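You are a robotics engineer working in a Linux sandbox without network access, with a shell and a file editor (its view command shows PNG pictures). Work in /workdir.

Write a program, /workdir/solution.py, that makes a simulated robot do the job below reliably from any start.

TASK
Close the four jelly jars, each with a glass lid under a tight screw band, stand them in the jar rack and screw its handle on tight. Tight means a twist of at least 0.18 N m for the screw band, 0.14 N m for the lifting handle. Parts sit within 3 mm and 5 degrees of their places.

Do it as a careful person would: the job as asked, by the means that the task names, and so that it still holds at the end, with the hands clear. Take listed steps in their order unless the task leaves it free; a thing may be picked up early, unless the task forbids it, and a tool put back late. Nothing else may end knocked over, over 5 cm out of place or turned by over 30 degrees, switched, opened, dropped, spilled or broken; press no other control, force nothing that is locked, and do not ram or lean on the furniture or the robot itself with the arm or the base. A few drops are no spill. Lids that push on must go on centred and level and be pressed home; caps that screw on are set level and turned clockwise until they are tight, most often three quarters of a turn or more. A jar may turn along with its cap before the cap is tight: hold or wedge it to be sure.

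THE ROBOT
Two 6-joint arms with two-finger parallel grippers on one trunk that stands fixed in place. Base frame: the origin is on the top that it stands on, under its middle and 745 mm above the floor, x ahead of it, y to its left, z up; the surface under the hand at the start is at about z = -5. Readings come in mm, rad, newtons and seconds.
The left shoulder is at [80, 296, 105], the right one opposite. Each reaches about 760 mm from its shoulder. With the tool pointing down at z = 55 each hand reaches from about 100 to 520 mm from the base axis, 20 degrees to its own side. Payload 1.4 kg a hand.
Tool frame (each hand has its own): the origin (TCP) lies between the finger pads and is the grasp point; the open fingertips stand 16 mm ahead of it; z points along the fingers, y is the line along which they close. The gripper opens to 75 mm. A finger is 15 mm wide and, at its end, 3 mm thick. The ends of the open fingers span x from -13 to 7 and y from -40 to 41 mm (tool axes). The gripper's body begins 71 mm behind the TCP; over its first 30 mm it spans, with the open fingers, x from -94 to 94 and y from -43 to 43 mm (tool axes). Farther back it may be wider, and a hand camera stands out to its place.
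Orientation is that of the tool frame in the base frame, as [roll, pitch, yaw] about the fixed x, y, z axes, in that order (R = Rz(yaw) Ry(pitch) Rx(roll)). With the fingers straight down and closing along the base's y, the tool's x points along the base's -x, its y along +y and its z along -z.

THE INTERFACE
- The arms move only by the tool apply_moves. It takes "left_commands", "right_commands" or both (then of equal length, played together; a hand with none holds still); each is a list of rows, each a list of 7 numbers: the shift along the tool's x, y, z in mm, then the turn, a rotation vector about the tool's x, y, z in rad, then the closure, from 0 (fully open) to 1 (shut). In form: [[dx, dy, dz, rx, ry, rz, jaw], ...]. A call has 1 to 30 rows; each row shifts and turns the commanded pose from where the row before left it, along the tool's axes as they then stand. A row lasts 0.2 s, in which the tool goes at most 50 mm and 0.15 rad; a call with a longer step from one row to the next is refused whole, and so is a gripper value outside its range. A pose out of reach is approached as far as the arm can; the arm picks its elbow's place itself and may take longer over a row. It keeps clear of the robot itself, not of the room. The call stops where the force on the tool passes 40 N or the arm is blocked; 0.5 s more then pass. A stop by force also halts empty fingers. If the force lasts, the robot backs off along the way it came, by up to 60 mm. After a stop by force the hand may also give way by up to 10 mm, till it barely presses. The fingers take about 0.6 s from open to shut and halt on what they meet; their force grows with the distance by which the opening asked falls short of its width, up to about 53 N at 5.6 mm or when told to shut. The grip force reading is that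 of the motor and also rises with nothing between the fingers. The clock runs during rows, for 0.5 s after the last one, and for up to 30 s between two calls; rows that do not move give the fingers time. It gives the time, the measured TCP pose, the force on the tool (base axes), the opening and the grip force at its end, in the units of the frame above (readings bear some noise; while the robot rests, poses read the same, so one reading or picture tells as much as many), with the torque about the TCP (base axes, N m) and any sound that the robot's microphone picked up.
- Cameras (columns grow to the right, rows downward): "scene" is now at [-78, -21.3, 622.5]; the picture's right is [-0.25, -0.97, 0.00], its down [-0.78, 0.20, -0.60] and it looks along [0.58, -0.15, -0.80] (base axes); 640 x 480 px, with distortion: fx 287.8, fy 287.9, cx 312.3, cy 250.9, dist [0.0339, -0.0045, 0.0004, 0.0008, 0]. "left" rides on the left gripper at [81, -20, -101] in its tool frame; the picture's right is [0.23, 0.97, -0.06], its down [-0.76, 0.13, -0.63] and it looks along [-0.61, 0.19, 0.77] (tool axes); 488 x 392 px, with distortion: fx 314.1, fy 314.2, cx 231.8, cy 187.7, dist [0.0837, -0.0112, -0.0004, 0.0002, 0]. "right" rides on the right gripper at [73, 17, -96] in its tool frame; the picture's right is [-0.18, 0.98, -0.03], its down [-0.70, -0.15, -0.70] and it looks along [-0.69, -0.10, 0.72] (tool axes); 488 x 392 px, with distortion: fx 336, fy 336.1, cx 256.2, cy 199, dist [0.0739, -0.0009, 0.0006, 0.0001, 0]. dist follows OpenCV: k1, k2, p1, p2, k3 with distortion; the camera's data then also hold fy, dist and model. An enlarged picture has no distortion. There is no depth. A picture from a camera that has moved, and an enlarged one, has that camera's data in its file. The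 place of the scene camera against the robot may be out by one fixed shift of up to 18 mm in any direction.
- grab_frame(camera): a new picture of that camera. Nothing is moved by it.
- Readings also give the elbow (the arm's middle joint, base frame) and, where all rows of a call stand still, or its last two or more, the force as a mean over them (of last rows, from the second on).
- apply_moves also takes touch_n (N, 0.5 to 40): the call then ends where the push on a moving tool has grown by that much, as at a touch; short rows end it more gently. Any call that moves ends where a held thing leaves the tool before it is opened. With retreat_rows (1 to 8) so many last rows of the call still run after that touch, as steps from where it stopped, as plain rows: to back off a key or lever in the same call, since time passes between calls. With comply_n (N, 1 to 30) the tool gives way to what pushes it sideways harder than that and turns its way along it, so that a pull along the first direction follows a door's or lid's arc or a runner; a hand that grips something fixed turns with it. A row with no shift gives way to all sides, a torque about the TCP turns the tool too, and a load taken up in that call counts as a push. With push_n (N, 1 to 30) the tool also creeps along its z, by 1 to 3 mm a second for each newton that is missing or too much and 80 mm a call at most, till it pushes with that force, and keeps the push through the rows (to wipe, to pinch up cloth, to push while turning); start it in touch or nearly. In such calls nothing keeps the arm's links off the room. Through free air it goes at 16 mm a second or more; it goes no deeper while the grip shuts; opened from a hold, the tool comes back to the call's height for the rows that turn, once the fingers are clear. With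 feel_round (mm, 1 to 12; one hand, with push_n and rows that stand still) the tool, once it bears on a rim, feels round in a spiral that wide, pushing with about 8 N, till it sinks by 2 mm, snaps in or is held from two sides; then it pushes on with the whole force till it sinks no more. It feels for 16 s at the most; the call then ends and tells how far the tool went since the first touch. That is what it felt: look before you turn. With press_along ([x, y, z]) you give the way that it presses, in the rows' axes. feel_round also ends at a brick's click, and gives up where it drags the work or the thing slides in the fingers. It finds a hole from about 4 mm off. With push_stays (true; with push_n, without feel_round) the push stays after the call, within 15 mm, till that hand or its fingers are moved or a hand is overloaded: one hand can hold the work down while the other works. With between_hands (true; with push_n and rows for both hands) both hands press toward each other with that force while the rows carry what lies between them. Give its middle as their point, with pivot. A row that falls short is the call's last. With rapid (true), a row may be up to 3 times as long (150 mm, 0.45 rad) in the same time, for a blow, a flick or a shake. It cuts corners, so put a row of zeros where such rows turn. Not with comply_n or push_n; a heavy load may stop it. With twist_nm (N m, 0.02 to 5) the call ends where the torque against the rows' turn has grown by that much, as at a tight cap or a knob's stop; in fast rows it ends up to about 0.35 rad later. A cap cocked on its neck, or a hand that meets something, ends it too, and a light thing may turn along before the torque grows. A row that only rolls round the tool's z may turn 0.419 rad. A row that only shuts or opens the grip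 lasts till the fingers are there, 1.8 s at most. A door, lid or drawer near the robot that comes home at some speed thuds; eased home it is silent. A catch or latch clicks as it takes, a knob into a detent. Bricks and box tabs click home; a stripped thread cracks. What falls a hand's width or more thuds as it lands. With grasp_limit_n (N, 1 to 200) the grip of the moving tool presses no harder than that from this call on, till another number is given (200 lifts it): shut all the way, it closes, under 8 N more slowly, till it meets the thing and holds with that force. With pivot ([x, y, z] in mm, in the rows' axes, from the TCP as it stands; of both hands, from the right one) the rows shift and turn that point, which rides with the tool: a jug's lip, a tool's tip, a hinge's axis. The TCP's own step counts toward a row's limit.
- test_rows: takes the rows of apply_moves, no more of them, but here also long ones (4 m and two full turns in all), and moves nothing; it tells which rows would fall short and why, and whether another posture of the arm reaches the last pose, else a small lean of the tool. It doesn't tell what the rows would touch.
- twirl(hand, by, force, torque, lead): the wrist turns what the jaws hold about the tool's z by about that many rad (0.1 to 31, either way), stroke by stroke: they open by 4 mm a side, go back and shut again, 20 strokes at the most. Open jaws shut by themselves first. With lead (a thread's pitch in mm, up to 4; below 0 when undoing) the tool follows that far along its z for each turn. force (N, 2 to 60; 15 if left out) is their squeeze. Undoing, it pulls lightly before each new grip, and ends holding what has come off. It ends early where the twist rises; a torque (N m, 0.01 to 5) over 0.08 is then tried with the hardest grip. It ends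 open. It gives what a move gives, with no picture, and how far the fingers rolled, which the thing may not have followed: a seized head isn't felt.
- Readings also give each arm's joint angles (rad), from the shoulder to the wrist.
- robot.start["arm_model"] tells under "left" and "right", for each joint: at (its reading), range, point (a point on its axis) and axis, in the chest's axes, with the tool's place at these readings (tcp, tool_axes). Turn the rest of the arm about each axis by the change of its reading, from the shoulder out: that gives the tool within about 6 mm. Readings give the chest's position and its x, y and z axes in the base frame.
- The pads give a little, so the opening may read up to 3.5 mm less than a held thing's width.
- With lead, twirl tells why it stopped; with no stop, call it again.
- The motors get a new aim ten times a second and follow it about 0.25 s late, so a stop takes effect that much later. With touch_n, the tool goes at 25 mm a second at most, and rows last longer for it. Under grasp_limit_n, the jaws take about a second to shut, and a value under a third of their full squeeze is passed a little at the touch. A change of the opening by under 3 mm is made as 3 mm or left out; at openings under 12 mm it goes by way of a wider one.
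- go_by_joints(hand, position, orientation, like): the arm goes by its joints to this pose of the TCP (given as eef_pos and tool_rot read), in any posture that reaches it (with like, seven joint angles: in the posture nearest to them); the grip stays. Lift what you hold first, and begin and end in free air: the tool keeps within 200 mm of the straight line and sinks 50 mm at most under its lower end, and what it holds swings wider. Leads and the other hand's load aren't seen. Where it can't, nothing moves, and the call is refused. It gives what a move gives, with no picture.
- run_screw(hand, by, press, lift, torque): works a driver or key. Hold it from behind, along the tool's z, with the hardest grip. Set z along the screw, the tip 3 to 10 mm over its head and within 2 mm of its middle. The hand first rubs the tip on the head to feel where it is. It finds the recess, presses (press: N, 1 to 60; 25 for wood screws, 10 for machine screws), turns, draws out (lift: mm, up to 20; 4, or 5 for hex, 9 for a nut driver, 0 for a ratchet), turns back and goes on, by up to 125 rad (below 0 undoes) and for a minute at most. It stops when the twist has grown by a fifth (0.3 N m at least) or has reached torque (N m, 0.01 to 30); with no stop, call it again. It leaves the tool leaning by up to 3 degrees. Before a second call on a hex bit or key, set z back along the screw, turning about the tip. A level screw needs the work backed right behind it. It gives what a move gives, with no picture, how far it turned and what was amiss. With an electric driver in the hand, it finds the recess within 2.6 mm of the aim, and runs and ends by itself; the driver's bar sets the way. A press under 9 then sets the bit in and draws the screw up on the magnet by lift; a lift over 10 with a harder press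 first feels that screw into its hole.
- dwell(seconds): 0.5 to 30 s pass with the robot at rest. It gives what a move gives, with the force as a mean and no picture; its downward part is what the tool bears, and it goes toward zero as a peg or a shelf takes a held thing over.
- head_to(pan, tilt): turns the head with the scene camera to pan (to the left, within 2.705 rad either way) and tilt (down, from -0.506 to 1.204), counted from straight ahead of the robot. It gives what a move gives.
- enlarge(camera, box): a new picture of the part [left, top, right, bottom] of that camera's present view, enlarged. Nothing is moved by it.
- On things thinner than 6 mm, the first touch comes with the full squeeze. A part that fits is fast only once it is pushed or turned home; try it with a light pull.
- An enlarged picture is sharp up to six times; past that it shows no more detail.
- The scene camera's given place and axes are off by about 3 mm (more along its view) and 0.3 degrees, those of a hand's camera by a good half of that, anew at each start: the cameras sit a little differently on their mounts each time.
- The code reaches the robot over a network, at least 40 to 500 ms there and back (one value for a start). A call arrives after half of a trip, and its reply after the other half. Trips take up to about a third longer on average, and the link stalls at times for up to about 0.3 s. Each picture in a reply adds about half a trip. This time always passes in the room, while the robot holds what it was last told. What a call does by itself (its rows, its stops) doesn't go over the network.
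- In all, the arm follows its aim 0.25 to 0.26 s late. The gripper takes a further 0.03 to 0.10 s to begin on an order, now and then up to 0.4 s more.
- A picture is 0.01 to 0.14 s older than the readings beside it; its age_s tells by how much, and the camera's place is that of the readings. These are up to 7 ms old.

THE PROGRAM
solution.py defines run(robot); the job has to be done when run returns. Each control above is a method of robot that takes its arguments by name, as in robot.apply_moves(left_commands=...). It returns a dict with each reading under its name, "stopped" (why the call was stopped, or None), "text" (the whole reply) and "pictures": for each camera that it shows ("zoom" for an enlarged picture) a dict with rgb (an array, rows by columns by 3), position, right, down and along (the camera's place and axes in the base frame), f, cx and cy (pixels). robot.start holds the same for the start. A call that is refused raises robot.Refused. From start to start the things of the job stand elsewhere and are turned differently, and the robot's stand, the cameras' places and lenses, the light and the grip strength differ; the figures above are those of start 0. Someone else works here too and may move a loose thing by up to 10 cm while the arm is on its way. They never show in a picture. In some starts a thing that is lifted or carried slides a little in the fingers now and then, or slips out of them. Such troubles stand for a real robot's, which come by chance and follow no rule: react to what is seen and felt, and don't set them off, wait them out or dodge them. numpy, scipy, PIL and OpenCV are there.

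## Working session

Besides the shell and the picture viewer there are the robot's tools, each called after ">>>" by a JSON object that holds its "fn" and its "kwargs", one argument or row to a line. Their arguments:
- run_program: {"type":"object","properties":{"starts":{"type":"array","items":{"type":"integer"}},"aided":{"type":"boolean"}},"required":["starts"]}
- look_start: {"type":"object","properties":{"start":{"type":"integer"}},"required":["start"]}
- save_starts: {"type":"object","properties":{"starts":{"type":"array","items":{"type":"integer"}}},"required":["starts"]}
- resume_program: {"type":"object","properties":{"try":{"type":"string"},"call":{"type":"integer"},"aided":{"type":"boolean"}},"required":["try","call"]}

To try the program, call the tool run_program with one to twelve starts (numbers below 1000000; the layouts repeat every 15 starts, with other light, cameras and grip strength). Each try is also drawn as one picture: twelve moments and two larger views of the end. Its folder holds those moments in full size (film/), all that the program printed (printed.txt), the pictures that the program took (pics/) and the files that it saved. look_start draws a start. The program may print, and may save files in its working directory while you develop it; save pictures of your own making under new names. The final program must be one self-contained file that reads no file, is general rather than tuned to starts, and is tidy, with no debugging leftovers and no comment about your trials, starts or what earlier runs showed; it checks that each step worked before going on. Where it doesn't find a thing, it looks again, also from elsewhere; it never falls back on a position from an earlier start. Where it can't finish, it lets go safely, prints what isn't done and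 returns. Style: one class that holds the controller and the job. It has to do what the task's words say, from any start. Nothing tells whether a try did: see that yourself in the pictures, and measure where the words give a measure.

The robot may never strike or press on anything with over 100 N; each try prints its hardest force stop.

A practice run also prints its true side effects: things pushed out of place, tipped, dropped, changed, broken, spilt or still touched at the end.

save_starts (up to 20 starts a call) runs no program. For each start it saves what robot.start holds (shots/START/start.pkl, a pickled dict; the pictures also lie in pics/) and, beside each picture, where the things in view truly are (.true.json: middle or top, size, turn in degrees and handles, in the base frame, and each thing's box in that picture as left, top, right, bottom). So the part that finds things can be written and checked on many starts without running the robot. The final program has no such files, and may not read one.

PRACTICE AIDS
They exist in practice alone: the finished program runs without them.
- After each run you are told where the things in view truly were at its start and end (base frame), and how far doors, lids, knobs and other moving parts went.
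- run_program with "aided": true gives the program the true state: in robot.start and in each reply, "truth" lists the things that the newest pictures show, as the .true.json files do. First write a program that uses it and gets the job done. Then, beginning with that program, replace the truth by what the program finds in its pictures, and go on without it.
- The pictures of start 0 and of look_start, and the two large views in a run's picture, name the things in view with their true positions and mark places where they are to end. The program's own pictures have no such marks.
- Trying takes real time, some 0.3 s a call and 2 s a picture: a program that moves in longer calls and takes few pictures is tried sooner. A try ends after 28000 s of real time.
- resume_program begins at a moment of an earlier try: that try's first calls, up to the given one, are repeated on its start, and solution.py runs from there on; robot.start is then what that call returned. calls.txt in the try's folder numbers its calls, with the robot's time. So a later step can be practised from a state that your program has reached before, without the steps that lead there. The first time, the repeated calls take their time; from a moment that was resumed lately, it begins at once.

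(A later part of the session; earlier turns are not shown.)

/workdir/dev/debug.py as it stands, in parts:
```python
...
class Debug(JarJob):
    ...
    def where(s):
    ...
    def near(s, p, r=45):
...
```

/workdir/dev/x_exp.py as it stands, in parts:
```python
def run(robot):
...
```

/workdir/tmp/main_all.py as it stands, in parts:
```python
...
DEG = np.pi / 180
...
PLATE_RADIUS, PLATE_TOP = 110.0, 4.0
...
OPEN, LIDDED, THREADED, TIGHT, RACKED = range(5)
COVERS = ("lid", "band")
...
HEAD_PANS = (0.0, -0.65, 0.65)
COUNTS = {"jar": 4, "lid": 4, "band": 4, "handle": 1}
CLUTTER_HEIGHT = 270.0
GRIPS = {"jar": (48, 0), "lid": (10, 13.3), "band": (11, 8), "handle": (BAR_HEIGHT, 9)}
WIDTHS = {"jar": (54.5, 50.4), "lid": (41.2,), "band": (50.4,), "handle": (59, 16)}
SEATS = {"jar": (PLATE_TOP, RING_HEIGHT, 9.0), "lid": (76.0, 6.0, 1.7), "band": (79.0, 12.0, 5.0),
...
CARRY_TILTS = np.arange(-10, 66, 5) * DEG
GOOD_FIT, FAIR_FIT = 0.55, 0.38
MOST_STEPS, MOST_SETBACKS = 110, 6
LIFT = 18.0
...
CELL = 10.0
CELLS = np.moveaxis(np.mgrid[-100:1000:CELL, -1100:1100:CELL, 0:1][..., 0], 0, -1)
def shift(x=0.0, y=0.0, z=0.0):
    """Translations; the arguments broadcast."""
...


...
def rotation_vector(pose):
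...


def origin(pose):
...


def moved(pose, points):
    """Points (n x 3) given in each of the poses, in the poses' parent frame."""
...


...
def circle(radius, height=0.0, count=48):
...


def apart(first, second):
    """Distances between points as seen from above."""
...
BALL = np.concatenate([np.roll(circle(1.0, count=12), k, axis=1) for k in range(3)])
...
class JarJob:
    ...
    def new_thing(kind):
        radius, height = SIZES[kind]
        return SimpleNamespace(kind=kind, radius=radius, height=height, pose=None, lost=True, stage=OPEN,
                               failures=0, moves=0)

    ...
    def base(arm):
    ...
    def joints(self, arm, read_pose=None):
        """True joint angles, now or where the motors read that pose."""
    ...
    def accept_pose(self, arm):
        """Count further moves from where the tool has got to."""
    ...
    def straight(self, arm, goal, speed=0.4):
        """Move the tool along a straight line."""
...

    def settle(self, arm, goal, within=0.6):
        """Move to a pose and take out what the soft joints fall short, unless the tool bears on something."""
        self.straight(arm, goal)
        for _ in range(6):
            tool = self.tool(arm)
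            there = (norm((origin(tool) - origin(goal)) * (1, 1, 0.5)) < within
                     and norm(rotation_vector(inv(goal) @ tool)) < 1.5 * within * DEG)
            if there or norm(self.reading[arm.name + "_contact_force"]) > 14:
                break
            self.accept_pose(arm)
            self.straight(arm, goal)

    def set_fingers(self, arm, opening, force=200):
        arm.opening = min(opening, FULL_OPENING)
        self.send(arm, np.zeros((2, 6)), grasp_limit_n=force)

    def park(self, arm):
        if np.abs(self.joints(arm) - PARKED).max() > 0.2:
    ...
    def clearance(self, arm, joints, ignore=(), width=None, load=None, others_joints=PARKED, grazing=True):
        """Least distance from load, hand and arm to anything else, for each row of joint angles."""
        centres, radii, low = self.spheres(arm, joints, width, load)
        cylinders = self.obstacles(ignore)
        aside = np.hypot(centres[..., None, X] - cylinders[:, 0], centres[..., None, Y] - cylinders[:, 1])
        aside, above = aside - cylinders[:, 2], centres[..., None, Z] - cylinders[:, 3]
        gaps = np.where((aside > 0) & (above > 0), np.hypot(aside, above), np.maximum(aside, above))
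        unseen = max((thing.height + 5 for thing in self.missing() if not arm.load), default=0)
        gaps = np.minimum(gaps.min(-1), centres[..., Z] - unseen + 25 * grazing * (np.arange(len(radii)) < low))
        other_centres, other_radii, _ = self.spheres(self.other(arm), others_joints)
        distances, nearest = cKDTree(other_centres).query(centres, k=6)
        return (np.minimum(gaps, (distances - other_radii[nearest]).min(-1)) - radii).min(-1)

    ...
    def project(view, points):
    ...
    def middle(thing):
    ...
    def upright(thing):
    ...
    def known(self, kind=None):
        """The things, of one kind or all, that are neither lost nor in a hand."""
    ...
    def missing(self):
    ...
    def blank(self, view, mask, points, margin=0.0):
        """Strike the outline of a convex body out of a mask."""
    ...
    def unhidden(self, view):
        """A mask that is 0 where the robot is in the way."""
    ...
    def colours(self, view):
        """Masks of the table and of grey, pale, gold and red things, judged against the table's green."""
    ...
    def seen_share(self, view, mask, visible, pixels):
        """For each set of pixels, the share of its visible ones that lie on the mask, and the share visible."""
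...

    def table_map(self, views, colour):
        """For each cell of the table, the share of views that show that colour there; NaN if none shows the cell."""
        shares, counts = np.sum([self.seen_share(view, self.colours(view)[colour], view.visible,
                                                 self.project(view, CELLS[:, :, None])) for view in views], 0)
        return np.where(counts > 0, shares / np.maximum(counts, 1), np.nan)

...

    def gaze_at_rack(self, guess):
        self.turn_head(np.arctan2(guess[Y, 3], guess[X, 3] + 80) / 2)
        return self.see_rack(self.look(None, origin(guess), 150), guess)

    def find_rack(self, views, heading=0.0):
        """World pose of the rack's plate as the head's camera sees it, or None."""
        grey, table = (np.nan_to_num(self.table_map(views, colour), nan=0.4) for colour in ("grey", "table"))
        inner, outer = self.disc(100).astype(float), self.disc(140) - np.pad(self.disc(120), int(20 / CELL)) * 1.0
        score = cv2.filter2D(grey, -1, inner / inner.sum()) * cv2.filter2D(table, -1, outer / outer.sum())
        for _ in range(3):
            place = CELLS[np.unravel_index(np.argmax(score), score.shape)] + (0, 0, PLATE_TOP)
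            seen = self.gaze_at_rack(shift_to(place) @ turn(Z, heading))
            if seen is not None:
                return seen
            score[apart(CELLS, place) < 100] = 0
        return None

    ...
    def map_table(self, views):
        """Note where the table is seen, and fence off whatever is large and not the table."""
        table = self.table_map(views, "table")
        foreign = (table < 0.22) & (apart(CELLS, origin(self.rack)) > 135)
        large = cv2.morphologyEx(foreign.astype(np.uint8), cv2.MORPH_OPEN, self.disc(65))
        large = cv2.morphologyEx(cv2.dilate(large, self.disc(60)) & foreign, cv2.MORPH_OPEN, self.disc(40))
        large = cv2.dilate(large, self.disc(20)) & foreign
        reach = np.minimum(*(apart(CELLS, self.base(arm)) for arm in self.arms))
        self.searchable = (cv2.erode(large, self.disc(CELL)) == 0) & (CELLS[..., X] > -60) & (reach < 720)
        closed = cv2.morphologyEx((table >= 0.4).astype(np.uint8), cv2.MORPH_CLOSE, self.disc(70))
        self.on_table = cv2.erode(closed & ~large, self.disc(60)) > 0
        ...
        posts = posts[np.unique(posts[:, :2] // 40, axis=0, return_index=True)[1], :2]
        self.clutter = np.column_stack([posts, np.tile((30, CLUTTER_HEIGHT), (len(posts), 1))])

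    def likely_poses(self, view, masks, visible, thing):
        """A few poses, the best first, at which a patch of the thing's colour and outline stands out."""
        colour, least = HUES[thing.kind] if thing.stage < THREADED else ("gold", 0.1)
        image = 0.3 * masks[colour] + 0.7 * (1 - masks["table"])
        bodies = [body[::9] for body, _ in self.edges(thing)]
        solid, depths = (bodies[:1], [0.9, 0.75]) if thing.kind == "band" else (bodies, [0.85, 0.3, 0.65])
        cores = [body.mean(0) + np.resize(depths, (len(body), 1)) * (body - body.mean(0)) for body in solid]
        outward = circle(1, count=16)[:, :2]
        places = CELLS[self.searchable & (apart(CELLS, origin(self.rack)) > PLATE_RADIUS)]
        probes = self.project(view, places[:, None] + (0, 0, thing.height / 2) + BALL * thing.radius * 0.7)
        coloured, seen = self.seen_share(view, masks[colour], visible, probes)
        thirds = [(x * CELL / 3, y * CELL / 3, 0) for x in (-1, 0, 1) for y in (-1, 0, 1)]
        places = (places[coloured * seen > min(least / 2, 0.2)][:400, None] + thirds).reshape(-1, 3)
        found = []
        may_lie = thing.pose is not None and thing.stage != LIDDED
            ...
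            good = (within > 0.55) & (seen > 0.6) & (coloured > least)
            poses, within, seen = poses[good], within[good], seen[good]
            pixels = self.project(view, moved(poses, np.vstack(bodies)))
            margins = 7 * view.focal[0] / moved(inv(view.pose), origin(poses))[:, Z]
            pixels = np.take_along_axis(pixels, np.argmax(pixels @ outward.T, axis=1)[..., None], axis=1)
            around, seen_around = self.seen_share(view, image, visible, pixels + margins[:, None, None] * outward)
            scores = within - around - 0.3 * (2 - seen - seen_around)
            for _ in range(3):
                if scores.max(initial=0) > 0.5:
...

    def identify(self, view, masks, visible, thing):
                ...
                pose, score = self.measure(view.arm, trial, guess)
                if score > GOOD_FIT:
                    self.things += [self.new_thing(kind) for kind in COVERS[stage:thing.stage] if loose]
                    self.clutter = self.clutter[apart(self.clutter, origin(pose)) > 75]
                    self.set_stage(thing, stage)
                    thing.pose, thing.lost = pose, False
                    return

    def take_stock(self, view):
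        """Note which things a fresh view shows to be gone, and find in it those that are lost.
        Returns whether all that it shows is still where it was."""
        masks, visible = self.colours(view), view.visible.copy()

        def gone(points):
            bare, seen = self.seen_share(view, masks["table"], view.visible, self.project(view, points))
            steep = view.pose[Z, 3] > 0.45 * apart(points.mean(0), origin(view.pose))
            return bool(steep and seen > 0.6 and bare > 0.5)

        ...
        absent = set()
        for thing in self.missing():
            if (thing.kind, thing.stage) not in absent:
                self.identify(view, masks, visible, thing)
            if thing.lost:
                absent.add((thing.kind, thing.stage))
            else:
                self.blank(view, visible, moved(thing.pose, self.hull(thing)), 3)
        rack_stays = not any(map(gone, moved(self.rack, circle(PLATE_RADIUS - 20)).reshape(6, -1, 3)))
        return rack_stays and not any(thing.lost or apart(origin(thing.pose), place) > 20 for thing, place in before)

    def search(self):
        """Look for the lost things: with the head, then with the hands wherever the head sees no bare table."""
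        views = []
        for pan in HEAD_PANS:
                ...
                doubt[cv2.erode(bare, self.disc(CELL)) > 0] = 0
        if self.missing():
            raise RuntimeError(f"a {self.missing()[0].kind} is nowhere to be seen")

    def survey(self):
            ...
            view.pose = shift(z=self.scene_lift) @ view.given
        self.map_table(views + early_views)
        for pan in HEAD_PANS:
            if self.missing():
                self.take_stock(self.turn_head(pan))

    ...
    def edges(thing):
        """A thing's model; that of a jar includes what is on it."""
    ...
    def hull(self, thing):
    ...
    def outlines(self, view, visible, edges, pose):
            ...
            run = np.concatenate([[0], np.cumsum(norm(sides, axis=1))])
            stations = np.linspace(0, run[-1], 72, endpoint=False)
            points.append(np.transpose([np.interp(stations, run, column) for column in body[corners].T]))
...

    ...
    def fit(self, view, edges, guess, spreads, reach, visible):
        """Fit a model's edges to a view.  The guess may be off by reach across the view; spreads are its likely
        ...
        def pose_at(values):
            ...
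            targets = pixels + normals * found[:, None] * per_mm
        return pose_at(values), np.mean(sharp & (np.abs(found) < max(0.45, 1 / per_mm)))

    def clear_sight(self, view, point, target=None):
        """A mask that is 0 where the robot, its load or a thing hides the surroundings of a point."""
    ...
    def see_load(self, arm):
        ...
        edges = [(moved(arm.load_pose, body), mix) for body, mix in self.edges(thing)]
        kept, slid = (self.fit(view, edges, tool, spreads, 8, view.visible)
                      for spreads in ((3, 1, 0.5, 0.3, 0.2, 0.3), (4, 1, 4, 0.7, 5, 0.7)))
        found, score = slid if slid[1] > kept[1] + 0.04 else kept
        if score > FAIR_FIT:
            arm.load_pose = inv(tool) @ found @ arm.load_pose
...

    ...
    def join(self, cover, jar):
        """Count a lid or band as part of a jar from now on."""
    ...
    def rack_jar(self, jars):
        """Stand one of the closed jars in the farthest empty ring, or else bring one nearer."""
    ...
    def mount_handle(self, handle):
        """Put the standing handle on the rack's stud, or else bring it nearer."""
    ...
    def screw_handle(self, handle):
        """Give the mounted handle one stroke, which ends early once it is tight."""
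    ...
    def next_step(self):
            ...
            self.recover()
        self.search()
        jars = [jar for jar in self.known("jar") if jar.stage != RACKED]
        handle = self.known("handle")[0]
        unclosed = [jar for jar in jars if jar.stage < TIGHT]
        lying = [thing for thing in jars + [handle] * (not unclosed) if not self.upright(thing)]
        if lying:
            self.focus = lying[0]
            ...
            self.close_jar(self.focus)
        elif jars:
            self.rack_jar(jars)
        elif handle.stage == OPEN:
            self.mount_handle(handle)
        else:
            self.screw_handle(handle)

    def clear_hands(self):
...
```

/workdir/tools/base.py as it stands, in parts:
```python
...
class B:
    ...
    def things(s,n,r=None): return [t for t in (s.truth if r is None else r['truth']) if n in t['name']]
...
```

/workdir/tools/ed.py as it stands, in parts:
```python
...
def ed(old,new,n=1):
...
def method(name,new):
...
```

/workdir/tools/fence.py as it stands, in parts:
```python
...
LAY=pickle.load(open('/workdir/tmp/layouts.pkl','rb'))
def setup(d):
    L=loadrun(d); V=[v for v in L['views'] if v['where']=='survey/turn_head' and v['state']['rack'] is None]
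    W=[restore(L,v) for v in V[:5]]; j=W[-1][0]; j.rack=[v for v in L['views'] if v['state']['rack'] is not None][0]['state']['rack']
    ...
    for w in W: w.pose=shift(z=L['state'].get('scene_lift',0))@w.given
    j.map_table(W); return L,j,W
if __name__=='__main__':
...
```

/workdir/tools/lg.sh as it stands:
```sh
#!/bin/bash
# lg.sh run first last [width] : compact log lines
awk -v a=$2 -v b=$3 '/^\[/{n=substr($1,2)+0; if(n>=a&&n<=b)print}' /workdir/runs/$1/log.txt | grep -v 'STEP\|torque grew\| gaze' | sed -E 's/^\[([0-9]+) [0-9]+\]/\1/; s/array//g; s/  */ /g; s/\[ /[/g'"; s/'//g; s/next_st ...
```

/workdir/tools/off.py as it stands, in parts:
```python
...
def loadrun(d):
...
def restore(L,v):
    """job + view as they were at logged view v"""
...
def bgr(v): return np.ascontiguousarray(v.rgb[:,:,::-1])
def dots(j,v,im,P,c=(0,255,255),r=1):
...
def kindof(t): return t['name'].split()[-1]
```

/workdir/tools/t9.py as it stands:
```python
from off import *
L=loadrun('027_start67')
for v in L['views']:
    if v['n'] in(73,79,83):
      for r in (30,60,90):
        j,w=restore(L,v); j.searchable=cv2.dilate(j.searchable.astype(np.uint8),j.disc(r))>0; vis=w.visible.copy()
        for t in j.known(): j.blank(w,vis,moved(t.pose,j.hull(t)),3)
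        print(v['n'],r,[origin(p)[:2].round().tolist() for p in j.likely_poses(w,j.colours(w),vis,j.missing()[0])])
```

```bash
cd /workdir/tools; cat > fence2.py <<'E'
from fence import *
ims=[]
for d in sum((sorted(glob.glob('/workdir/runs/'+a)) for a in sys.argv[1].split()),[]):
    d=d.split('/')[-1]; L,j,W=setup(d); T={}
    for v in L['views'][:40]:
        for t in v['truth']: T.setdefault(kindof(t),t)
    for t in LAY[int(d.split('start')[1])%15]: T.setdefault(kindof(t),t)
    off=origin(j.rack)[:2]-T['rack']['centre'][:2]; out=[]
    for k,r,h in(('pot',131,182),('pan',154,106)):
        if k not in T: continue
        c=np.array(T[k]['centre'][:2])+off; P=circle(r)[:,:2]+c; b=min((j.base(a)[:2] for a in j.arms),key=lambda b:norm(b-c)); P=P[(norm(P-b,axis=1)<min(680,norm(c-b)))]
        if len(P): out.append(f"{k} {np.max(apart(P[:,None],j.clutter).min(1)-j.clutter[0,2]):.0f}")
        if k=='pan' and len(sys.argv)>2:
            w=W[2]; im=bgr(w); m=j.colours(w); u=j.project(w,np.array([*c,50])).astype(int); u=np.clip(u,75,w.size-75)
            a=(np.dstack([m['grey'],m['table'],np.maximum(m['red'],m['gold'])])*255).astype(np.uint8)
            dots(j,w,a,np.insert(j.clutter[:,:2],2,0,axis=1),(255,255,255),2); dots(j,w,im,circle(r)+(*c,0),(0,255,255),0); dots(j,w,im,circle(r,h)+(*c,0),(255,0,255),0)
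            ims.append(cv2.resize(np.vstack([x[u[1]-75:u[1]+75,u[0]-75:u[0]+75] for x in(im,a)]),None,fx=2.6,fy=2.6))
    print(d,out,end='; ')
if ims: cv2.imwrite('../tmp/m.png',np.hstack(ims))
E
python fence2.py '024* 027*'; echo; python fence2.py '027_start56 027_start62 027_start55' 1
```

```text
Traceback (most recent call last):
  File "/workdir/tools/fence2.py", line 4, in <module>
    d=d.split('/')[-1]; L,j,W=setup(d); T={}
                              ~~~~~^^^
  File "/workdir/tools/fence.py", line 5, in setup
    W=[restore(L,v) for v in V[:5]]; j=W[-1][0]; j.rack=[v for v in L['views'] if v['state']['rack'] is not None][0]['state']['rack']
                                       ~^^^^
IndexError: list index out of range
Traceback (most recent call last):
  File "/workdir/tools/fence2.py", line 4, in <module>
    d=d.split('/')[-1]; L,j,W=setup(d); T={}
                              ~~~~~^^^
  File "/workdir/tools/fence.py", line 5, in setup
    W=[restore(L,v) for v in V[:5]]; j=W[-1][0]; j.rack=[v for v in L['views'] if v['state']['rack'] is not None][0]['state']['rack']
                                       ~^^^^
IndexError: list index out of range
```

View /workdir/tmp/m.png

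```text
The path /workdir/tmp/m.png does not exist. Please provide a valid path.
```

```bash
cd /workdir/tools; sed -i "s#v\['where'\]=='survey/turn_head'#v['where'].endswith('survey/turn_head')#" fence.py; python fence2.py '024* 027*'; echo; python fence2.py '027_start56 027_start62 027_start55' 1
```

```text
024_start45 ['pot -4', 'pan 13']; 024_start47 ['pan 9']; 024_start48 ['pot 9', 'pan 23']; 024_start50 ['pot 7', 'pan 19']; 024_start52 ['pot 6', 'pan 12']; 024_start53 ['pot 1', 'pan 34']; 024_start54 ['pot 26', 'pan 15']; 024_start61 ['pot 8', 'pan 15']; 027_start49 ['pot 9', 'pan 25']; 027_start55 ['pot -4', 'pan 13']; 027_start56 ['pot 34', 'pan 21']; 027_start57 ['pot -16', 'pan 11']; 027_start58 ['pot -1', 'pan 14']; 027_start59 ['pot -1', 'pan 29']; 027_start62 ['pan 39']; 027_start65 ['pot 6', 'pan 17']; 027_start67 ['pot -3', 'pan 37']; 027_start69 ['pot 5', 'pan 51']; 
027_start56 ['pot 34', 'pan 21']; 027_start62 ['pan 39']; 027_start55 ['pot -4', 'pan 13']; 
```

View /workdir/tmp/m.png

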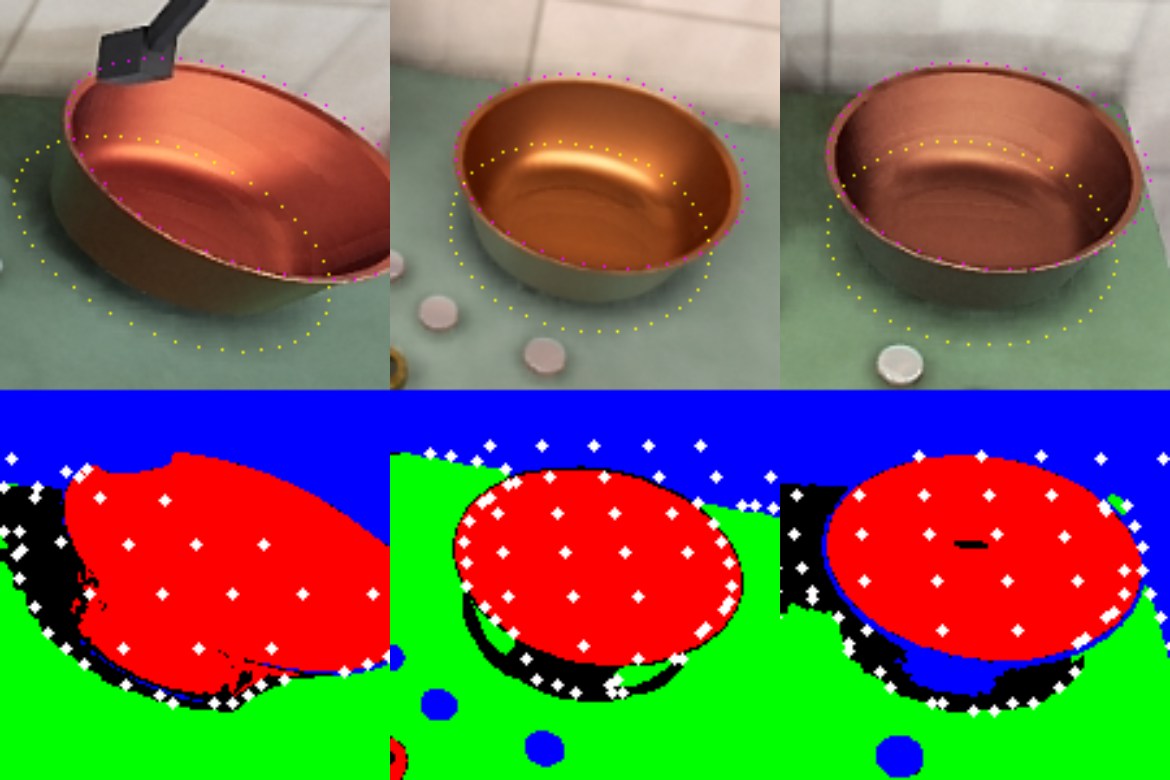

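```bash
cd /workdir/tools; python - <<'E'
from ed import *
ed('''CLUTTER_HEIGHT = 270.0
''','''CLUTTER_HEIGHT = 270.0
PAN_RADIUS, PAN_HEIGHT = 150.0, 106.0
''')
method('table_map','''    def table_map(self, views, colour, height=0.0):
        """For each cell of the table, the share of views that show that colour at that height over it, or NaN."""
        points = CELLS[:, :, None] + (0, 0, height)
        shares, counts = np.sum([self.seen_share(view, self.colours(view)[colour], view.visible,
                                                 self.project(view, points)) for view in views], 0)
        return np.where(counts > 0, shares / np.maximum(counts, 1), np.nan)
''')
ed('''    def gaze_at_rack(self, guess):''','''    def roundness(self, inside, outside, radius, gap):
        """For each cell, how well one map fills a disc round it and another a ring that gap farther out."""
        disc, ring = self.disc(radius), self.disc(radius + gap + 2 * CELL) - np.pad(self.disc(radius + gap), 2)
        return (cv2.filter2D(np.nan_to_num(inside, nan=0.5), -1, disc / disc.sum())
                * cv2.filter2D(np.nan_to_num(outside, nan=0.5), -1, ring / ring.sum()))

    def gaze_at_rack(self, guess):''')
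ed('''        grey, table = (np.nan_to_num(self.table_map(views, colour), nan=0.4) for colour in ("grey", "table"))
        inner, outer = self.disc(100).astype(float), self.disc(140) - np.pad(self.disc(120), int(20 / CELL)) * 1.0
        score = cv2.filter2D(grey, -1, inner / inner.sum()) * cv2.filter2D(table, -1, outer / outer.sum())
''','''        score = self.roundness(self.table_map(views, "grey"), self.table_map(views, "table"), PLATE_RADIUS - 10, 20)
''')
ed('''        self.clutter = np.column_stack([posts, np.tile((30, CLUTTER_HEIGHT), (len(posts), 1))])
''','''        self.clutter = np.column_stack([posts, np.tile((30, CLUTTER_HEIGHT), (len(posts), 1))])

    def find_pan(self, views):
        """Fence off the copper pan's rim, which overhangs its foot."""
        copper = self.table_map(views, "red", PAN_HEIGHT) + self.table_map(views, "gold", PAN_HEIGHT)
        score = self.roundness(copper, 1 - copper, PAN_RADIUS, 0) * (CELLS[..., X] > 300)
        if score.max() > 0.4:
            x, y, _ = CELLS[np.unravel_index(np.argmax(score), score.shape)]
            self.clutter = np.vstack([self.clutter, (x, y, PAN_RADIUS + 1.5 * CELL, PAN_HEIGHT + 4)])
''')
ed('''        self.map_table(views + early_views)
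''','''        self.map_table(views + early_views)
        self.find_pan(views + early_views)
''')
ed('self.searchable = (cv2.erode(large, self.disc(CELL)) == 0)','self.searchable = (cv2.erode(large, self.disc(40)) == 0)')
ed('''            poses, within, seen = poses[good], within[good], seen[good]
''','''            poses, within, coloured, seen = poses[good], within[good], coloured[good], seen[good]
''')
ed('''            around, seen_around = self.seen_share(view, image, visible, pixels + margins[:, None, None] * outward)
            scores = within - around - 0.3 * (2 - seen - seen_around)
''','''            pixels += margins[:, None, None] * outward
            around, seen_around = self.seen_share(view, image, visible, pixels)
            coloured_around, _ = self.seen_share(view, masks[colour], visible, pixels)
            scores = np.maximum(within - around, coloured - coloured_around - 0.1) - 0.3 * (2 - seen - seen_around)
''')
ed('''        kept, slid = (self.fit(view, edges, tool, spreads, 8, view.visible)
                      for spreads in ((3, 1, 0.5, 0.3, 0.2, 0.3), (4, 1, 4, 0.7, 5, 0.7)))
        found, score = slid if slid[1] > kept[1] + 0.04 else kept
''','''        found, score = self.fit(view, edges, tool, (3, 1, 0.5, 0.3, 0.2, 0.3), 3, view.visible)
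        for reach in (3, 8):
            slid, slid_score = self.fit(view, edges, tool, (4, 1, 4, 0.7, 5, 0.7), reach, view.visible)
            if slid_score > score + 0.04:
                found, score = slid, slid_score
''')
ed('COUNTS = {"jar": 4, "lid": 4, "band": 4, "handle": 1}','COUNTS = {"jar": 4, "handle": 1, "band": 4, "lid": 4}')
E
sed -i 's/j.map_table(W); return/j.map_table(W); j.find_pan(W); return/' fence.py
python - <<'E'
s=open('/workdir/tools/fence2.py').read()
s=s.replace("np.max(apart(P[:,None],j.clutter).min(1)-j.clutter[0,2]):.0f}\")","np.max((apart(P[:,None],j.clutter)-j.clutter[:,2]).min(1)):.0f}\"+(k=='pan')*f'{(j.clutter[-1,:2]-c).round()}')")
open('/workdir/tools/fence2.py','w').write(s)
E
python fence2.py '024* 027*'; echo; python t9.py | tr '\n' ' '; cat stock.py loads.py; python fits.py 027_start62:133
```

```text
024_start45 ['pot -4', 'pan -4[-5. 10.]']; 024_start47 ['pan -8[-5.  5.]']; 024_start48 ['pot 9', 'pan -9[-9.  7.]']; 024_start50 ['pot 7', 'pan -10[-7.  6.]']; 024_start52 ['pot 6', 'pan -5[-7.  9.]']; 024_start53 ['pot 1', 'pan -6[-0.  5.]']; 024_start54 ['pot 26', 'pan -11[-4.  7.]']; 024_start61 ['pot 8', 'pan -7[-8.  9.]']; 027_start49 ['pot 9', 'pan -8[-6. 10.]']; 027_start55 ['pot -4', 'pan -10[-2.  1.]']; 027_start56 ['pot 34', 'pan -13[-7.  4.]']; 027_start57 ['pot -16', 'pan -5[-5.  7.]']; 027_start58 ['pot -1', 'pan -12[-6.  1.]']; 027_start59 ['pot -1', 'pan -6[-2.  6.]']; 027_start62 ['pan -12[-5. -0.]']; 027_start65 ['pot 6', 'pan -14[-10.   5.]']; 027_start67 ['pot -3', 'pan -6[-8.  7.]']; 027_start69 ['pot 5', 'pan -11[-6.  5.]']; 
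73 30 [[-83.0, -187.0]] 73 60 [[-87.0, -190.0]] 73 90 [[-87.0, -190.0]] 79 30 [[-53.0, 390.0], [-80.0, -33.0]] 79 60 [[-80.0, -33.0], [-67.0, 387.0]] 79 90 [[-80.0, -33.0], [-67.0, 387.0]] 83 30 [[-63.0, 417.0]] 83 60 [[-67.0, 417.0]] 83 90 [[-67.0, 417.0]] """replay the survey's pictures through the present detection code (no zoom: truth stands in for the fit)"""
from off import *
LAY=pickle.load(open('/workdir/tmp/layouts.pkl','rb'))
def replay(d,show=None):
    L=loadrun(d); s=int(d.split('start')[1]); T=[t for t in LAY[s%15] if kindof(t) in COUNTS]
    V=[v for v in L['views'] if 'survey' in v['where'] and 'find_rack' not in v['where']]
    J,_=restore(L,dict(V[-1],state=L['state'])); J.things=[J.new_thing(k) for k,c in COUNTS.items() for _ in range(c)]; J.table_colours={}; W=[]; false=[]; errs=[]
    def measure(arm,t,g):
        m=origin(g@shift(z=t.height/2)); x=min((x for x in T if kindof(x)==t.kind),key=lambda x:apart(m,x['centre'])); e=apart(m,x['centre'])
        if t.kind=='handle' and e<25:
            dy=(np.arctan2(-g[X,Y],g[Y,Y])/DEG-x['yaw']-90+180)%360-180; errs.append(f'yaw{dy:.0f}'); e+=abs(dy)//25*99
        if e>25: false.append(f'{t.kind}{m[:2].round()}')
        return g,float(e<=25)
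    J.measure=measure
    for v in V:
        j,w=restore(L,v); w.where=v['where']
        if not w.arm: w.pose=shift(z=J.scene_lift)@w.given
        W.append(w)
    head=[w for w in W if w.where=='survey/turn_head'][-3:]; J.map_table(head); t0=time.time()
    state=lambda:' '.join(f"{kindof(t)}{t['centre'][:2]}" for t in T if not any(apart(J.middle(x),t['centre'])<30 for x in J.known(kindof(t))))
    for w in head: J.take_stock(w)
    a=state(); n=0
    for w in W:
        if 'calibrate' in w.where: J.colours(w)
        if 'search' in w.where: J.take_stock(w); n+=bool(w.arm)
    print(s,a,'| after',n,'hand views:',state(),'| false',*false,*errs,round(time.time()-t0,1),flush=True)
    return J,W,T
if __name__=='__main__':
    for d in sorted(sum((glob.glob('/workdir/runs/'+p) for p in sys.argv[1:]),[])): replay(d.split('/')[-1])
from off import *
np.set_printoptions(precision=1)
def cases():
    if os.path.exists('/workdir/tmp/loads.pkl'): return pickle.load(open('/workdir/tmp/loads.pkl','rb'))
    C={}
    for d in ['024_start%d'%k for k in (45,47,48,50,52,53,54,61)]+['022_start36']:
        L=loadrun(d); tb=np.median([t['centre'][2] for v in L['views'][:9] for t in v['truth'] if kindof(t)=='jar'])-41
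        for v in L['views']:
            if not v['where'].endswith('see_load') or 'regrip' in v['where'] or 'put_aside' in v['where'] or 'screw_band' in v['where']: continue
            j,w=restore(L,v); a=w.arm; tool=w.pose@inv(a.mount); c=origin(tool@a.load_pose@shift(z=a.load.height/2))
            T=[t for t in v['truth'] if kindof(t)==a.load.kind and norm(t['centre']-c)<40]
            if T: C.setdefault(a.load.kind+str(a.load.stage),[]).append((d[-2:]+':%d'%v['n'],w,tool,T[0]['centre'][2]-tb,T[0]['tilt']))
    pickle.dump(C,open('/workdir/tmp/loads.pkl','wb')); return C
J=JarJob.__new__(JarJob)
for k,C in cases().items():
    R=[]
    for name,w,tool,z,t in C:
        a=w.arm; E=[(moved(a.load_pose,b),m) for b,m in J.edges(a.load)]
        F=[(tool,0)]+[J.fit(w,E,tool,s,7,w.visible) for s in ((3,1,.5,.3,.2,.3),(4,1,3,.7,4,.7))]
        R.append([[(P:=p@a.load_pose@shift(z=a.load.height/2))[Z,3]-z,np.arccos(P[Z,Z])/DEG-t,(inv(tool)@p)[X,3],100*s] for p,s in F])
    R=np.array(R); print(k,len(C),*[f'{R[:,i].mean(0)}±{R[:,i].std(0)}' for i in range(3)],'gain',np.sort(R[:,2,3]-R[:,1,3])[-3:],'min',R[:,1,3].min().round())
```

View /workdir/tmp/m.png

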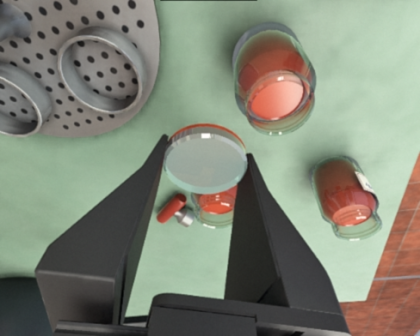

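```bash
cd /workdir/tools; python - <<'E'
from ed import *
ed('''            scores = np.maximum(within - around, coloured - coloured_around - 0.1) - 0.3 * (2 - seen - seen_around)
''','''            scores = np.maximum(within - around, 0.3 + 0.65 * coloured - 2 * coloured_around)
            scores -= 0.3 * (2 - seen - seen_around)
''')
ed('''        masks, visible = self.colours(view), view.visible.copy()

        def gone(points):
            bare, seen = self.seen_share(view, masks["table"], view.visible, self.project(view, points))
''','''        masks, unhidden = self.colours(view), self.clear_sight(view, origin(view.pose) * (1, 1, 0))
        visible = unhidden.copy()

        def gone(points):
            bare, seen = self.seen_share(view, masks["table"], unhidden, self.project(view, points))
''')
method('settle','''    def settle(self, arm, goal, within=0.6):
        """Move to a pose and take out what the soft joints fall short.  A hand that meets something backs off."""
        start = self.tool(arm)
        self.straight(arm, goal)
        for _ in range(6):
            tool = self.tool(arm)
            miss = norm((origin(tool) - origin(goal)) * (1, 1, 0.7))
            bearing = norm(self.reading[arm.name + "_contact_force"]) > 14
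            if bearing and miss > 5:
                arm.refused.append(self.joints(arm))
                self.straight(arm, start)
                raise RuntimeError(f"something is in the {arm.name} hand's way")
            if bearing or miss < within and norm(rotation_vector(inv(goal) @ tool)) < 1.5 * within * DEG:
                break
            self.accept_pose(arm)
            self.straight(arm, goal)
''')
E
python t9.py | tr '\n' ' '; echo; grep 'fit identify' ../runs/02[47]*/log.txt | grep -E '\] 0\.(5[5-9]|[6-9].) $' | sed -E 's/  */ /g' | cut -c9-120;  ./lg.sh 027_start69 0 45 150 | tail -8
```

```text
73 30 [[107.0, -447.0], [137.0, -453.0]] 73 60 [] 73 90 [] 79 30 [] 79 60 [] 79 90 [] 83 30 [[-70.0, -83.0]] 83 60 [[-70.0, -83.0]] 83 90 [[-70.0, -83.0]] 
024_start47/log.txt:[371 665] fit identify [101.8 692.5 28.5] d [-3.3 11.2 0.5] [ 0. 0.8 -7.2] 0.55 
024_start47/log.txt:[381 696] fit identify [ 125.3 -488.4 23.6] d [-10.3 -8.8 -4.4] [ 0. -0. 10.2] 0.76 
024_start54/log.txt:[580 1048] fit identify [ 421.2 -862.3 29.9] d [-0.4 -6. 1.9] [-0. -0.1 1.3] 0.57 
027_start69/log.txt:[1978 2449] fit identify [ 176.2 -663.7 24.8] d [ -3.3 -13.1 -3.2] [-0. 0.6 1.2] 0.60 
027_start69/log.txt:[2321 2825] fit identify [ 161.8 -497.3 32. ] d [ 1.8 -0.6 -13.5] [ 0.1 -0.3 0. ] 0.68 
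027_start69/log.txt:[2338 2837] fit identify [ 173.4 -524.1 41. ] d [ -6.6 -10.7 -4.5] [ 0.2 -0.1 0. ] 0.69 
027_start69/log.txt:[2341 2840] fit identify [ 240. -470.1 12.7] d [-6.7 3.3 2.2] [-0.1 -0. 0. ] 0.59 
25 fit identify [529.9 -79.3 3.9] d [3.3 0.7 -3.6] [0.1 0.2 0. ] 0.46 
26 fit identify [475.8 -456.7 6.6] d [12.5 3.3 -0.9] [-0.1 0.2 0. ] 0.33 
27 fit identify [309.3 -431.9 13.2] d [-0.7 4.8 2.7] [-0.2 0.2 0. ] 0.97 band[320, -425, 9]y1t0
28 fit identify [437.1 -112. 12.1] d [2.8 1.5 1.4] [0.3 -0.3 -5.7] 0.85 handle[443, -91, 9]y30t99
28 stock True jar[125.6 -35. 42.3] jar[144.3 117.6 41.8] jar[259.6 32.1 41.3] jar[405.1 27.1 41.6] lid[253.5 -602. 9.1] lid[399.2 -472.6 8.9] lid[201.
31 fit identify [524.8 -76.7 5.3] d [8.2 6.6 -2.2] [0.1 0.2 0. ] 0.40 
39 RACK MOVED [250.9 -230.2 4. ] [211.4 -276.6 4. ]
39 SETBACK the left camera doesnt find the rack in its place [calibrate]
```

```bash
cd /workdir/tools; python - <<'E'
from off import *
L=loadrun('027_start67'); v=[v for v in L['views'] if v['n']==83][0]; j,w=restore(L,v); m=j.colours(w); t=j.missing()[0]; vis=w.visible.copy()
for k in j.known(): j.blank(w,vis,moved(k.pose,j.hull(k)),3)
c=np.unravel_index(np.argmin(apart(CELLS,(550,532))),CELLS.shape[:2]); print(j.searchable[c[0]-2:c[0]+3,c[1]-2:c[1]+3]*1, t.kind)
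bodies=[b[::9] for b,_ in j.edges(t)]; cores=[b.mean(0)+np.resize([.85,.3,.65],(len(b),1))*(b-b.mean(0)) for b in bodies]
P=shift(550,532)[None]; px=j.project(w,moved(P,np.vstack(cores)))
print(j.seen_share(w,.3*m['red']+.7*(1-m['table']),vis,px), j.seen_share(w,m['red'],vis,px[:,:len(cores[0])]))
px=j.project(w,moved(P,np.vstack(bodies))); o=circle(1,count=16)[:,:2]; mg=7*w.focal[0]/moved(inv(w.pose),origin(P))[:,Z]
px=np.take_along_axis(px,np.argmax(px@o.T,axis=1)[...,None],axis=1)+mg*o; print(j.seen_share(w,m['red'],vis,px),mg)
E
python fits.py 024_start47:371,381 024_start54:580 027_start69:1978,2341,26
```

```text
[[1 1 1 1 1]
 [1 1 0 0 0]
 [1 0 0 0 0]
 [0 0 0 0 0]
 [0 0 0 0 0]] jar
(array([0.96], dtype=float32), array([0.77], dtype=float32)) (array([0.86], dtype=float32), array([0.66], dtype=float32))
(array([0.], dtype=float32), array([0.69], dtype=float32)) [1.81]
```

View /workdir/tmp/m.png

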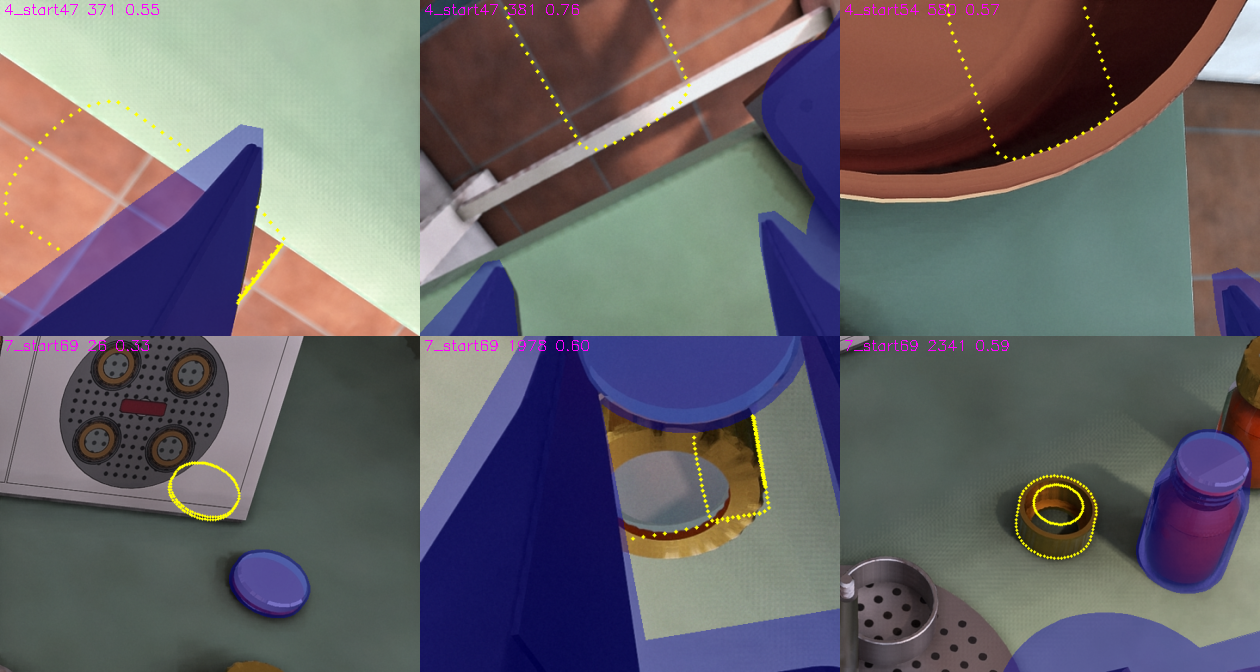

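```bash
cd /workdir/tools; python - <<'E'
from ed import *
ed('''        probes = self.project(view, places[:, None] + (0, 0, thing.height / 2) + BALL * thing.radius * 0.7)
        coloured, seen = self.seen_share(view, masks[colour], visible, probes)
        thirds = [(x * CELL / 3, y * CELL / 3, 0) for x in (-1, 0, 1) for y in (-1, 0, 1)]
        places = (places[coloured * seen > min(least / 2, 0.2)][:400, None] + thirds).reshape(-1, 3)
''','''        near, far = (np.multiply(*self.seen_share(view, masks[colour], visible, self.project(
            view, places[:, None] + (0, 0, thing.height / 2) + BALL * thing.radius * scale))) for scale in (0.7, 2.5))
        chosen = np.argsort(1.5 * far - near + (near < min(least / 2, 0.2)) * 9)[:300]
        thirds = [(x * CELL / 3, y * CELL / 3, 0) for x in (-1, 0, 1) for y in (-1, 0, 1)]
        places = (places[chosen[near[chosen] >= min(least / 2, 0.2)], None] + thirds).reshape(-1, 3)
''')
ed('''        chosen = np.argsort(1.5 * far - near + (near < min(least / 2, 0.2)) * 9)[:300]
''','''        chosen = np.flatnonzero(near > min(least / 2, 0.2))
        chosen = chosen[np.argsort((1.5 * far - near)[chosen])[:300]]
''')
ed('places[chosen[near[chosen] >= min(least / 2, 0.2)], None]','places[chosen, None]')
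ed('''        return pose_at(values), np.mean(sharp & (np.abs(found) < max(0.45, 1 / per_mm)))
''','''        matched = sharp & (np.abs(found) < max(0.45, 1 / per_mm))
        return pose_at(values), matched.sum() / max(len(matched), 0.6 * STATIONS * len(edges))
''')
ed('np.linspace(0, run[-1], 72, endpoint=False)','np.linspace(0, run[-1], STATIONS, endpoint=False)')
ed('GOOD_FIT, FAIR_FIT = 0.55, 0.38\n','STATIONS = 72\nGOOD_FIT, FAIR_FIT = 0.55, 0.45\n')
ed('''                if score > GOOD_FIT:
                    self.things +=''','''                if score > GOOD_FIT + 0.2 * (thing.kind == "lid"):
                    self.things +=''')
# carry on while something is missing
ed('''                               failures=0, moves=0)''','''                               searches=0, failures=0, moves=0)''')
ed('for thing in self.missing() if not arm.load), default=0)','for thing in self.missing() if not (arm.load or thing.searches)), default=0)')
ed('''                    thing.pose, thing.lost = pose, False
                    return''','''                    thing.pose, thing.lost, thing.searches = pose, False, 0
                    return''')
ed('''        if self.missing():
            raise RuntimeError(f"a {self.missing()[0].kind} is nowhere to be seen")
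''','''        for thing in self.missing():
            thing.searches += 1
        if self.missing():
            raise RuntimeError(f"a {self.missing()[0].kind} is nowhere to be seen")

    def search_afresh(self):
        """Search more widely, and for all loose things again in case a lost one was taken for another."""
        self.searchable = cv2.dilate(self.searchable.astype(np.uint8), self.disc(20)) > 0
        self.things.sort(key=lambda thing: not thing.lost)
        for thing in self.things:
            thing.lost |= thing.stage == OPEN
        self.search()
''')
ed('''        self.search()
        jars = [jar for jar in self.known("jar") if jar.stage != RACKED]
        handle = self.known("handle")[0]
        unclosed = [jar for jar in jars if jar.stage < TIGHT]
        lying = [thing for thing in jars + [handle] * (not unclosed) if not self.upright(thing)]
''','''        if not all(thing.searches for thing in self.missing()):
            self.search()
        jars, handles = [jar for jar in self.known("jar") if jar.stage != RACKED], self.known("handle")
        unclosed = [jar for jar in jars if jar.stage < TIGHT and all(map(self.known, COVERS[jar.stage:]))]
        lying = [thing for thing in jars + handles * (not unclosed) if not self.upright(thing)]
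''')
ed('''        elif jars:
            self.rack_jar(jars)
        elif handle.stage == OPEN:
            self.mount_handle(handle)
        else:
            self.screw_handle(handle)
''','''        elif self.missing():
            self.search_afresh()
        elif jars:
            self.rack_jar(jars)
        elif handles[0].stage == OPEN:
            self.mount_handle(handles[0])
        else:
            self.screw_handle(handles[0])
''')
E
cat > stock2.py <<'E'
"""replay the survey's head pictures through the present detection code (truth stands in for the fit)"""
from fence import *
for d in sum((sorted(glob.glob('/workdir/runs/'+a)) for a in sys.argv[1].split()),[]):
    d=d.split('/')[-1]; L,J,W=setup(d); T=[]
    for v in L['views'][:60]:
        if v['name']=='scene' and 'survey' in v['where']:
            for t in v['truth']:
                if kindof(t) in COUNTS and all(apart(t['centre'],x['centre'])>20 for x in T): T.append(t)
    J.things=[J.new_thing(k) for k,c in COUNTS.items() for _ in range(c)]; false=[]
    def measure(arm,t,g):
        m=origin(g@shift(z=t.height/2)); e=min([apart(m,x['centre']) for x in T if kindof(x)==t.kind],default=99)
        if e>30: false.append(t.kind[0])
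        return g,float(e<=30)
    J.measure=measure; t0=time.time()
    for w in W[2:]: J.take_stock(w)
    print(d[-2:],len(T),*[f"{kindof(t)}{t['centre'][:2]}" for t in T if not any(apart(J.middle(x),t['centre'])<35 for x in J.known(kindof(t)))],'false',''.join(false),round(time.time()-t0,1),flush=True)
E
python stock2.py '024* 027*'
```

```text
45 13 false j 1.5
47 13 false jh 1.5
48 13 false  1.2
50 13 band[118.0, -432.0] false  1.3
52 13 false  1.6
53 13 false  1.4
54 13 lid[203.0, -765.0] band[17.0, -450.0] band[47.0, -584.0] band[281.0, -763.0] false blllllllll 1.1
61 13 false  1.1
49 13 lid[145.0, -406.0] false llllllll 1.1
55 13 false  1.5
56 13 band[48.0, -647.0] band[86.0, -529.0] false h 1.3
57 13 false jjjhjj 1.7
58 13 lid[162.0, -815.0] band[36.0, -587.0] band[80.0, -530.0] false lllllll 1.0
59 13 jar[151.0, 363.0] false jjjjjj 1.6
62 13 false  1.4
65 13 band[118.0, -432.0] false lll 1.5
67 13 false jjjjhhhjjhhh 2.8
69 13 lid[203.0, -765.0] band[17.0, -450.0] band[47.0, -584.0] band[281.0, -763.0] false lllllll 1.3
```

```bash
cd /workdir/tools; ./lg.sh 027_start57 165 190 170; grep -h 'fit screw_band' ../runs/027*/log.txt | grep -oE '\] [01]\.[0-9][0-9]' | sort | tr -d ']\n'; echo; for r in 49 55 56 57 58 59 62 69; do echo -n "$r: "; grep -h ' stroke\|STEP' ../runs/027_start$r/log.txt | grep -v 'w1[0-9]\|w59\|w58\|w60' | awk '/STEP/{if(s)printf "| "; s=0; next}{s=1; printf "%s%s(%s) ", $5, ($6=="True"?"T":""), $NF}'; echo; done; grep -h PROBE ../runs/027*/log.txt
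```

```text
165 fit locate [351.4 460.9 51.1] d [-0.6 0.9 1.4] [1. -0. -0.] 0.62 lid[356, 464, 74]y-63t0 jar[356, 466, 31]y78t0 band[356, 463, 81]y-82t5
170 fit locate [352.6 459.7 52.2] d [0.4 -1.4 1.8] [0.6 -0. -0. ] 0.64 lid[356, 464, 74]y-63t0 jar[356, 466, 31]y78t0 band[356, 463, 81]y-82t5
176 grasp left F[1.3 0.5 0.1] T[0.07, -0.03, 0.02] w50.2
178 stroke 232 232 False [354.1 456.1 86.9] F[2.7 0.3 2.3] T[-0.11, 0.02, 0.05] w50.2 Tax 0.05
182 fit screw_band [463.4 276.2 154.6] d [-0. -0.1 -3.1] [-0.1 -0.1 0. ] 0.66 band[468, 281, 146]y-114t24
182 fit screw_band [463.5 275.6 156.2] d [1.1 0.1 -4.4] [-0.4 0.5 0. ] 0.73 band[468, 281, 146]y-114t24
189 SETBACK a bands thread hasnt caught [close_jar, screw_band, turn_band]
 0.54 0.54 0.57 0.63 0.64 0.66 0.68 0.68 0.69 0.71 0.72 0.73 0.74 0.75 0.81 0.81 0.82 0.83 0.84 0.84 0.84 0.84 0.84 0.84 0.87 0.88 0.88 0.88 0.90 0.91 0.91
49: 233(0.05) 235(0.04) 118T(-0.04) 1T(0.06) | 232(0.07) 235(0.03) 90T(-0.01) 0T(-0.05) | 
55: 242(0.05) 245(0.03) 65T(0.04) 1T(0.07) | 231(0.04) 141T(-0.02) 1T(0.02) | 
56: 235(0.01) 242(0.06) 102T(0.06) 1T(0.01) | 
57: 232(0.05) | 231(0.04) 105T(-0.02) 1T(0.10) | 
58: 234(0.00) 243(0.08) 107T(0.00) 0T(0.04) | 
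59: 238(0.06) 243(0.02) 74T(-0.08) 0T(0.07) | 237(0.05) 243(0.10) 119T(-0.05) 0T(0.05) | 235(0.02) 236(0.10) 89T(-0.01) 0T(-0.04) | 238(0.09) 241(0.05) 85T(-0.05) 0T(0.05) | 
62: 244(0.06) 244(0.03) 63T(-0.06) 1T(0.05) | 233(0.04) 246(0.04) 79T(-0.08) 0T(0.04) | 242(0.05) 247(0.06) 68T(-0.13) 1T(0.09) | 233(0.05) 243(0.02) 90T(-0.06) 0T(0.01) | 
69: 234(0.04) 242(0.06) 130T(-0.07) 0T(0.10) | 231(0.06) 232(0.03) 108T(-0.10) 0T(0.07) | 234(0.05) 240(0.04) 142T(-0.07) 1T(0.05) | 
[1121 2167] PROBE [-72.0, 54.0] [-72.0, 54.0] [-0.11, 0.0, 0.19]
[967 1987] PROBE [-14.0, 98.0] [-14.0, 98.0] [-0.09, 0.08, 0.17]
```

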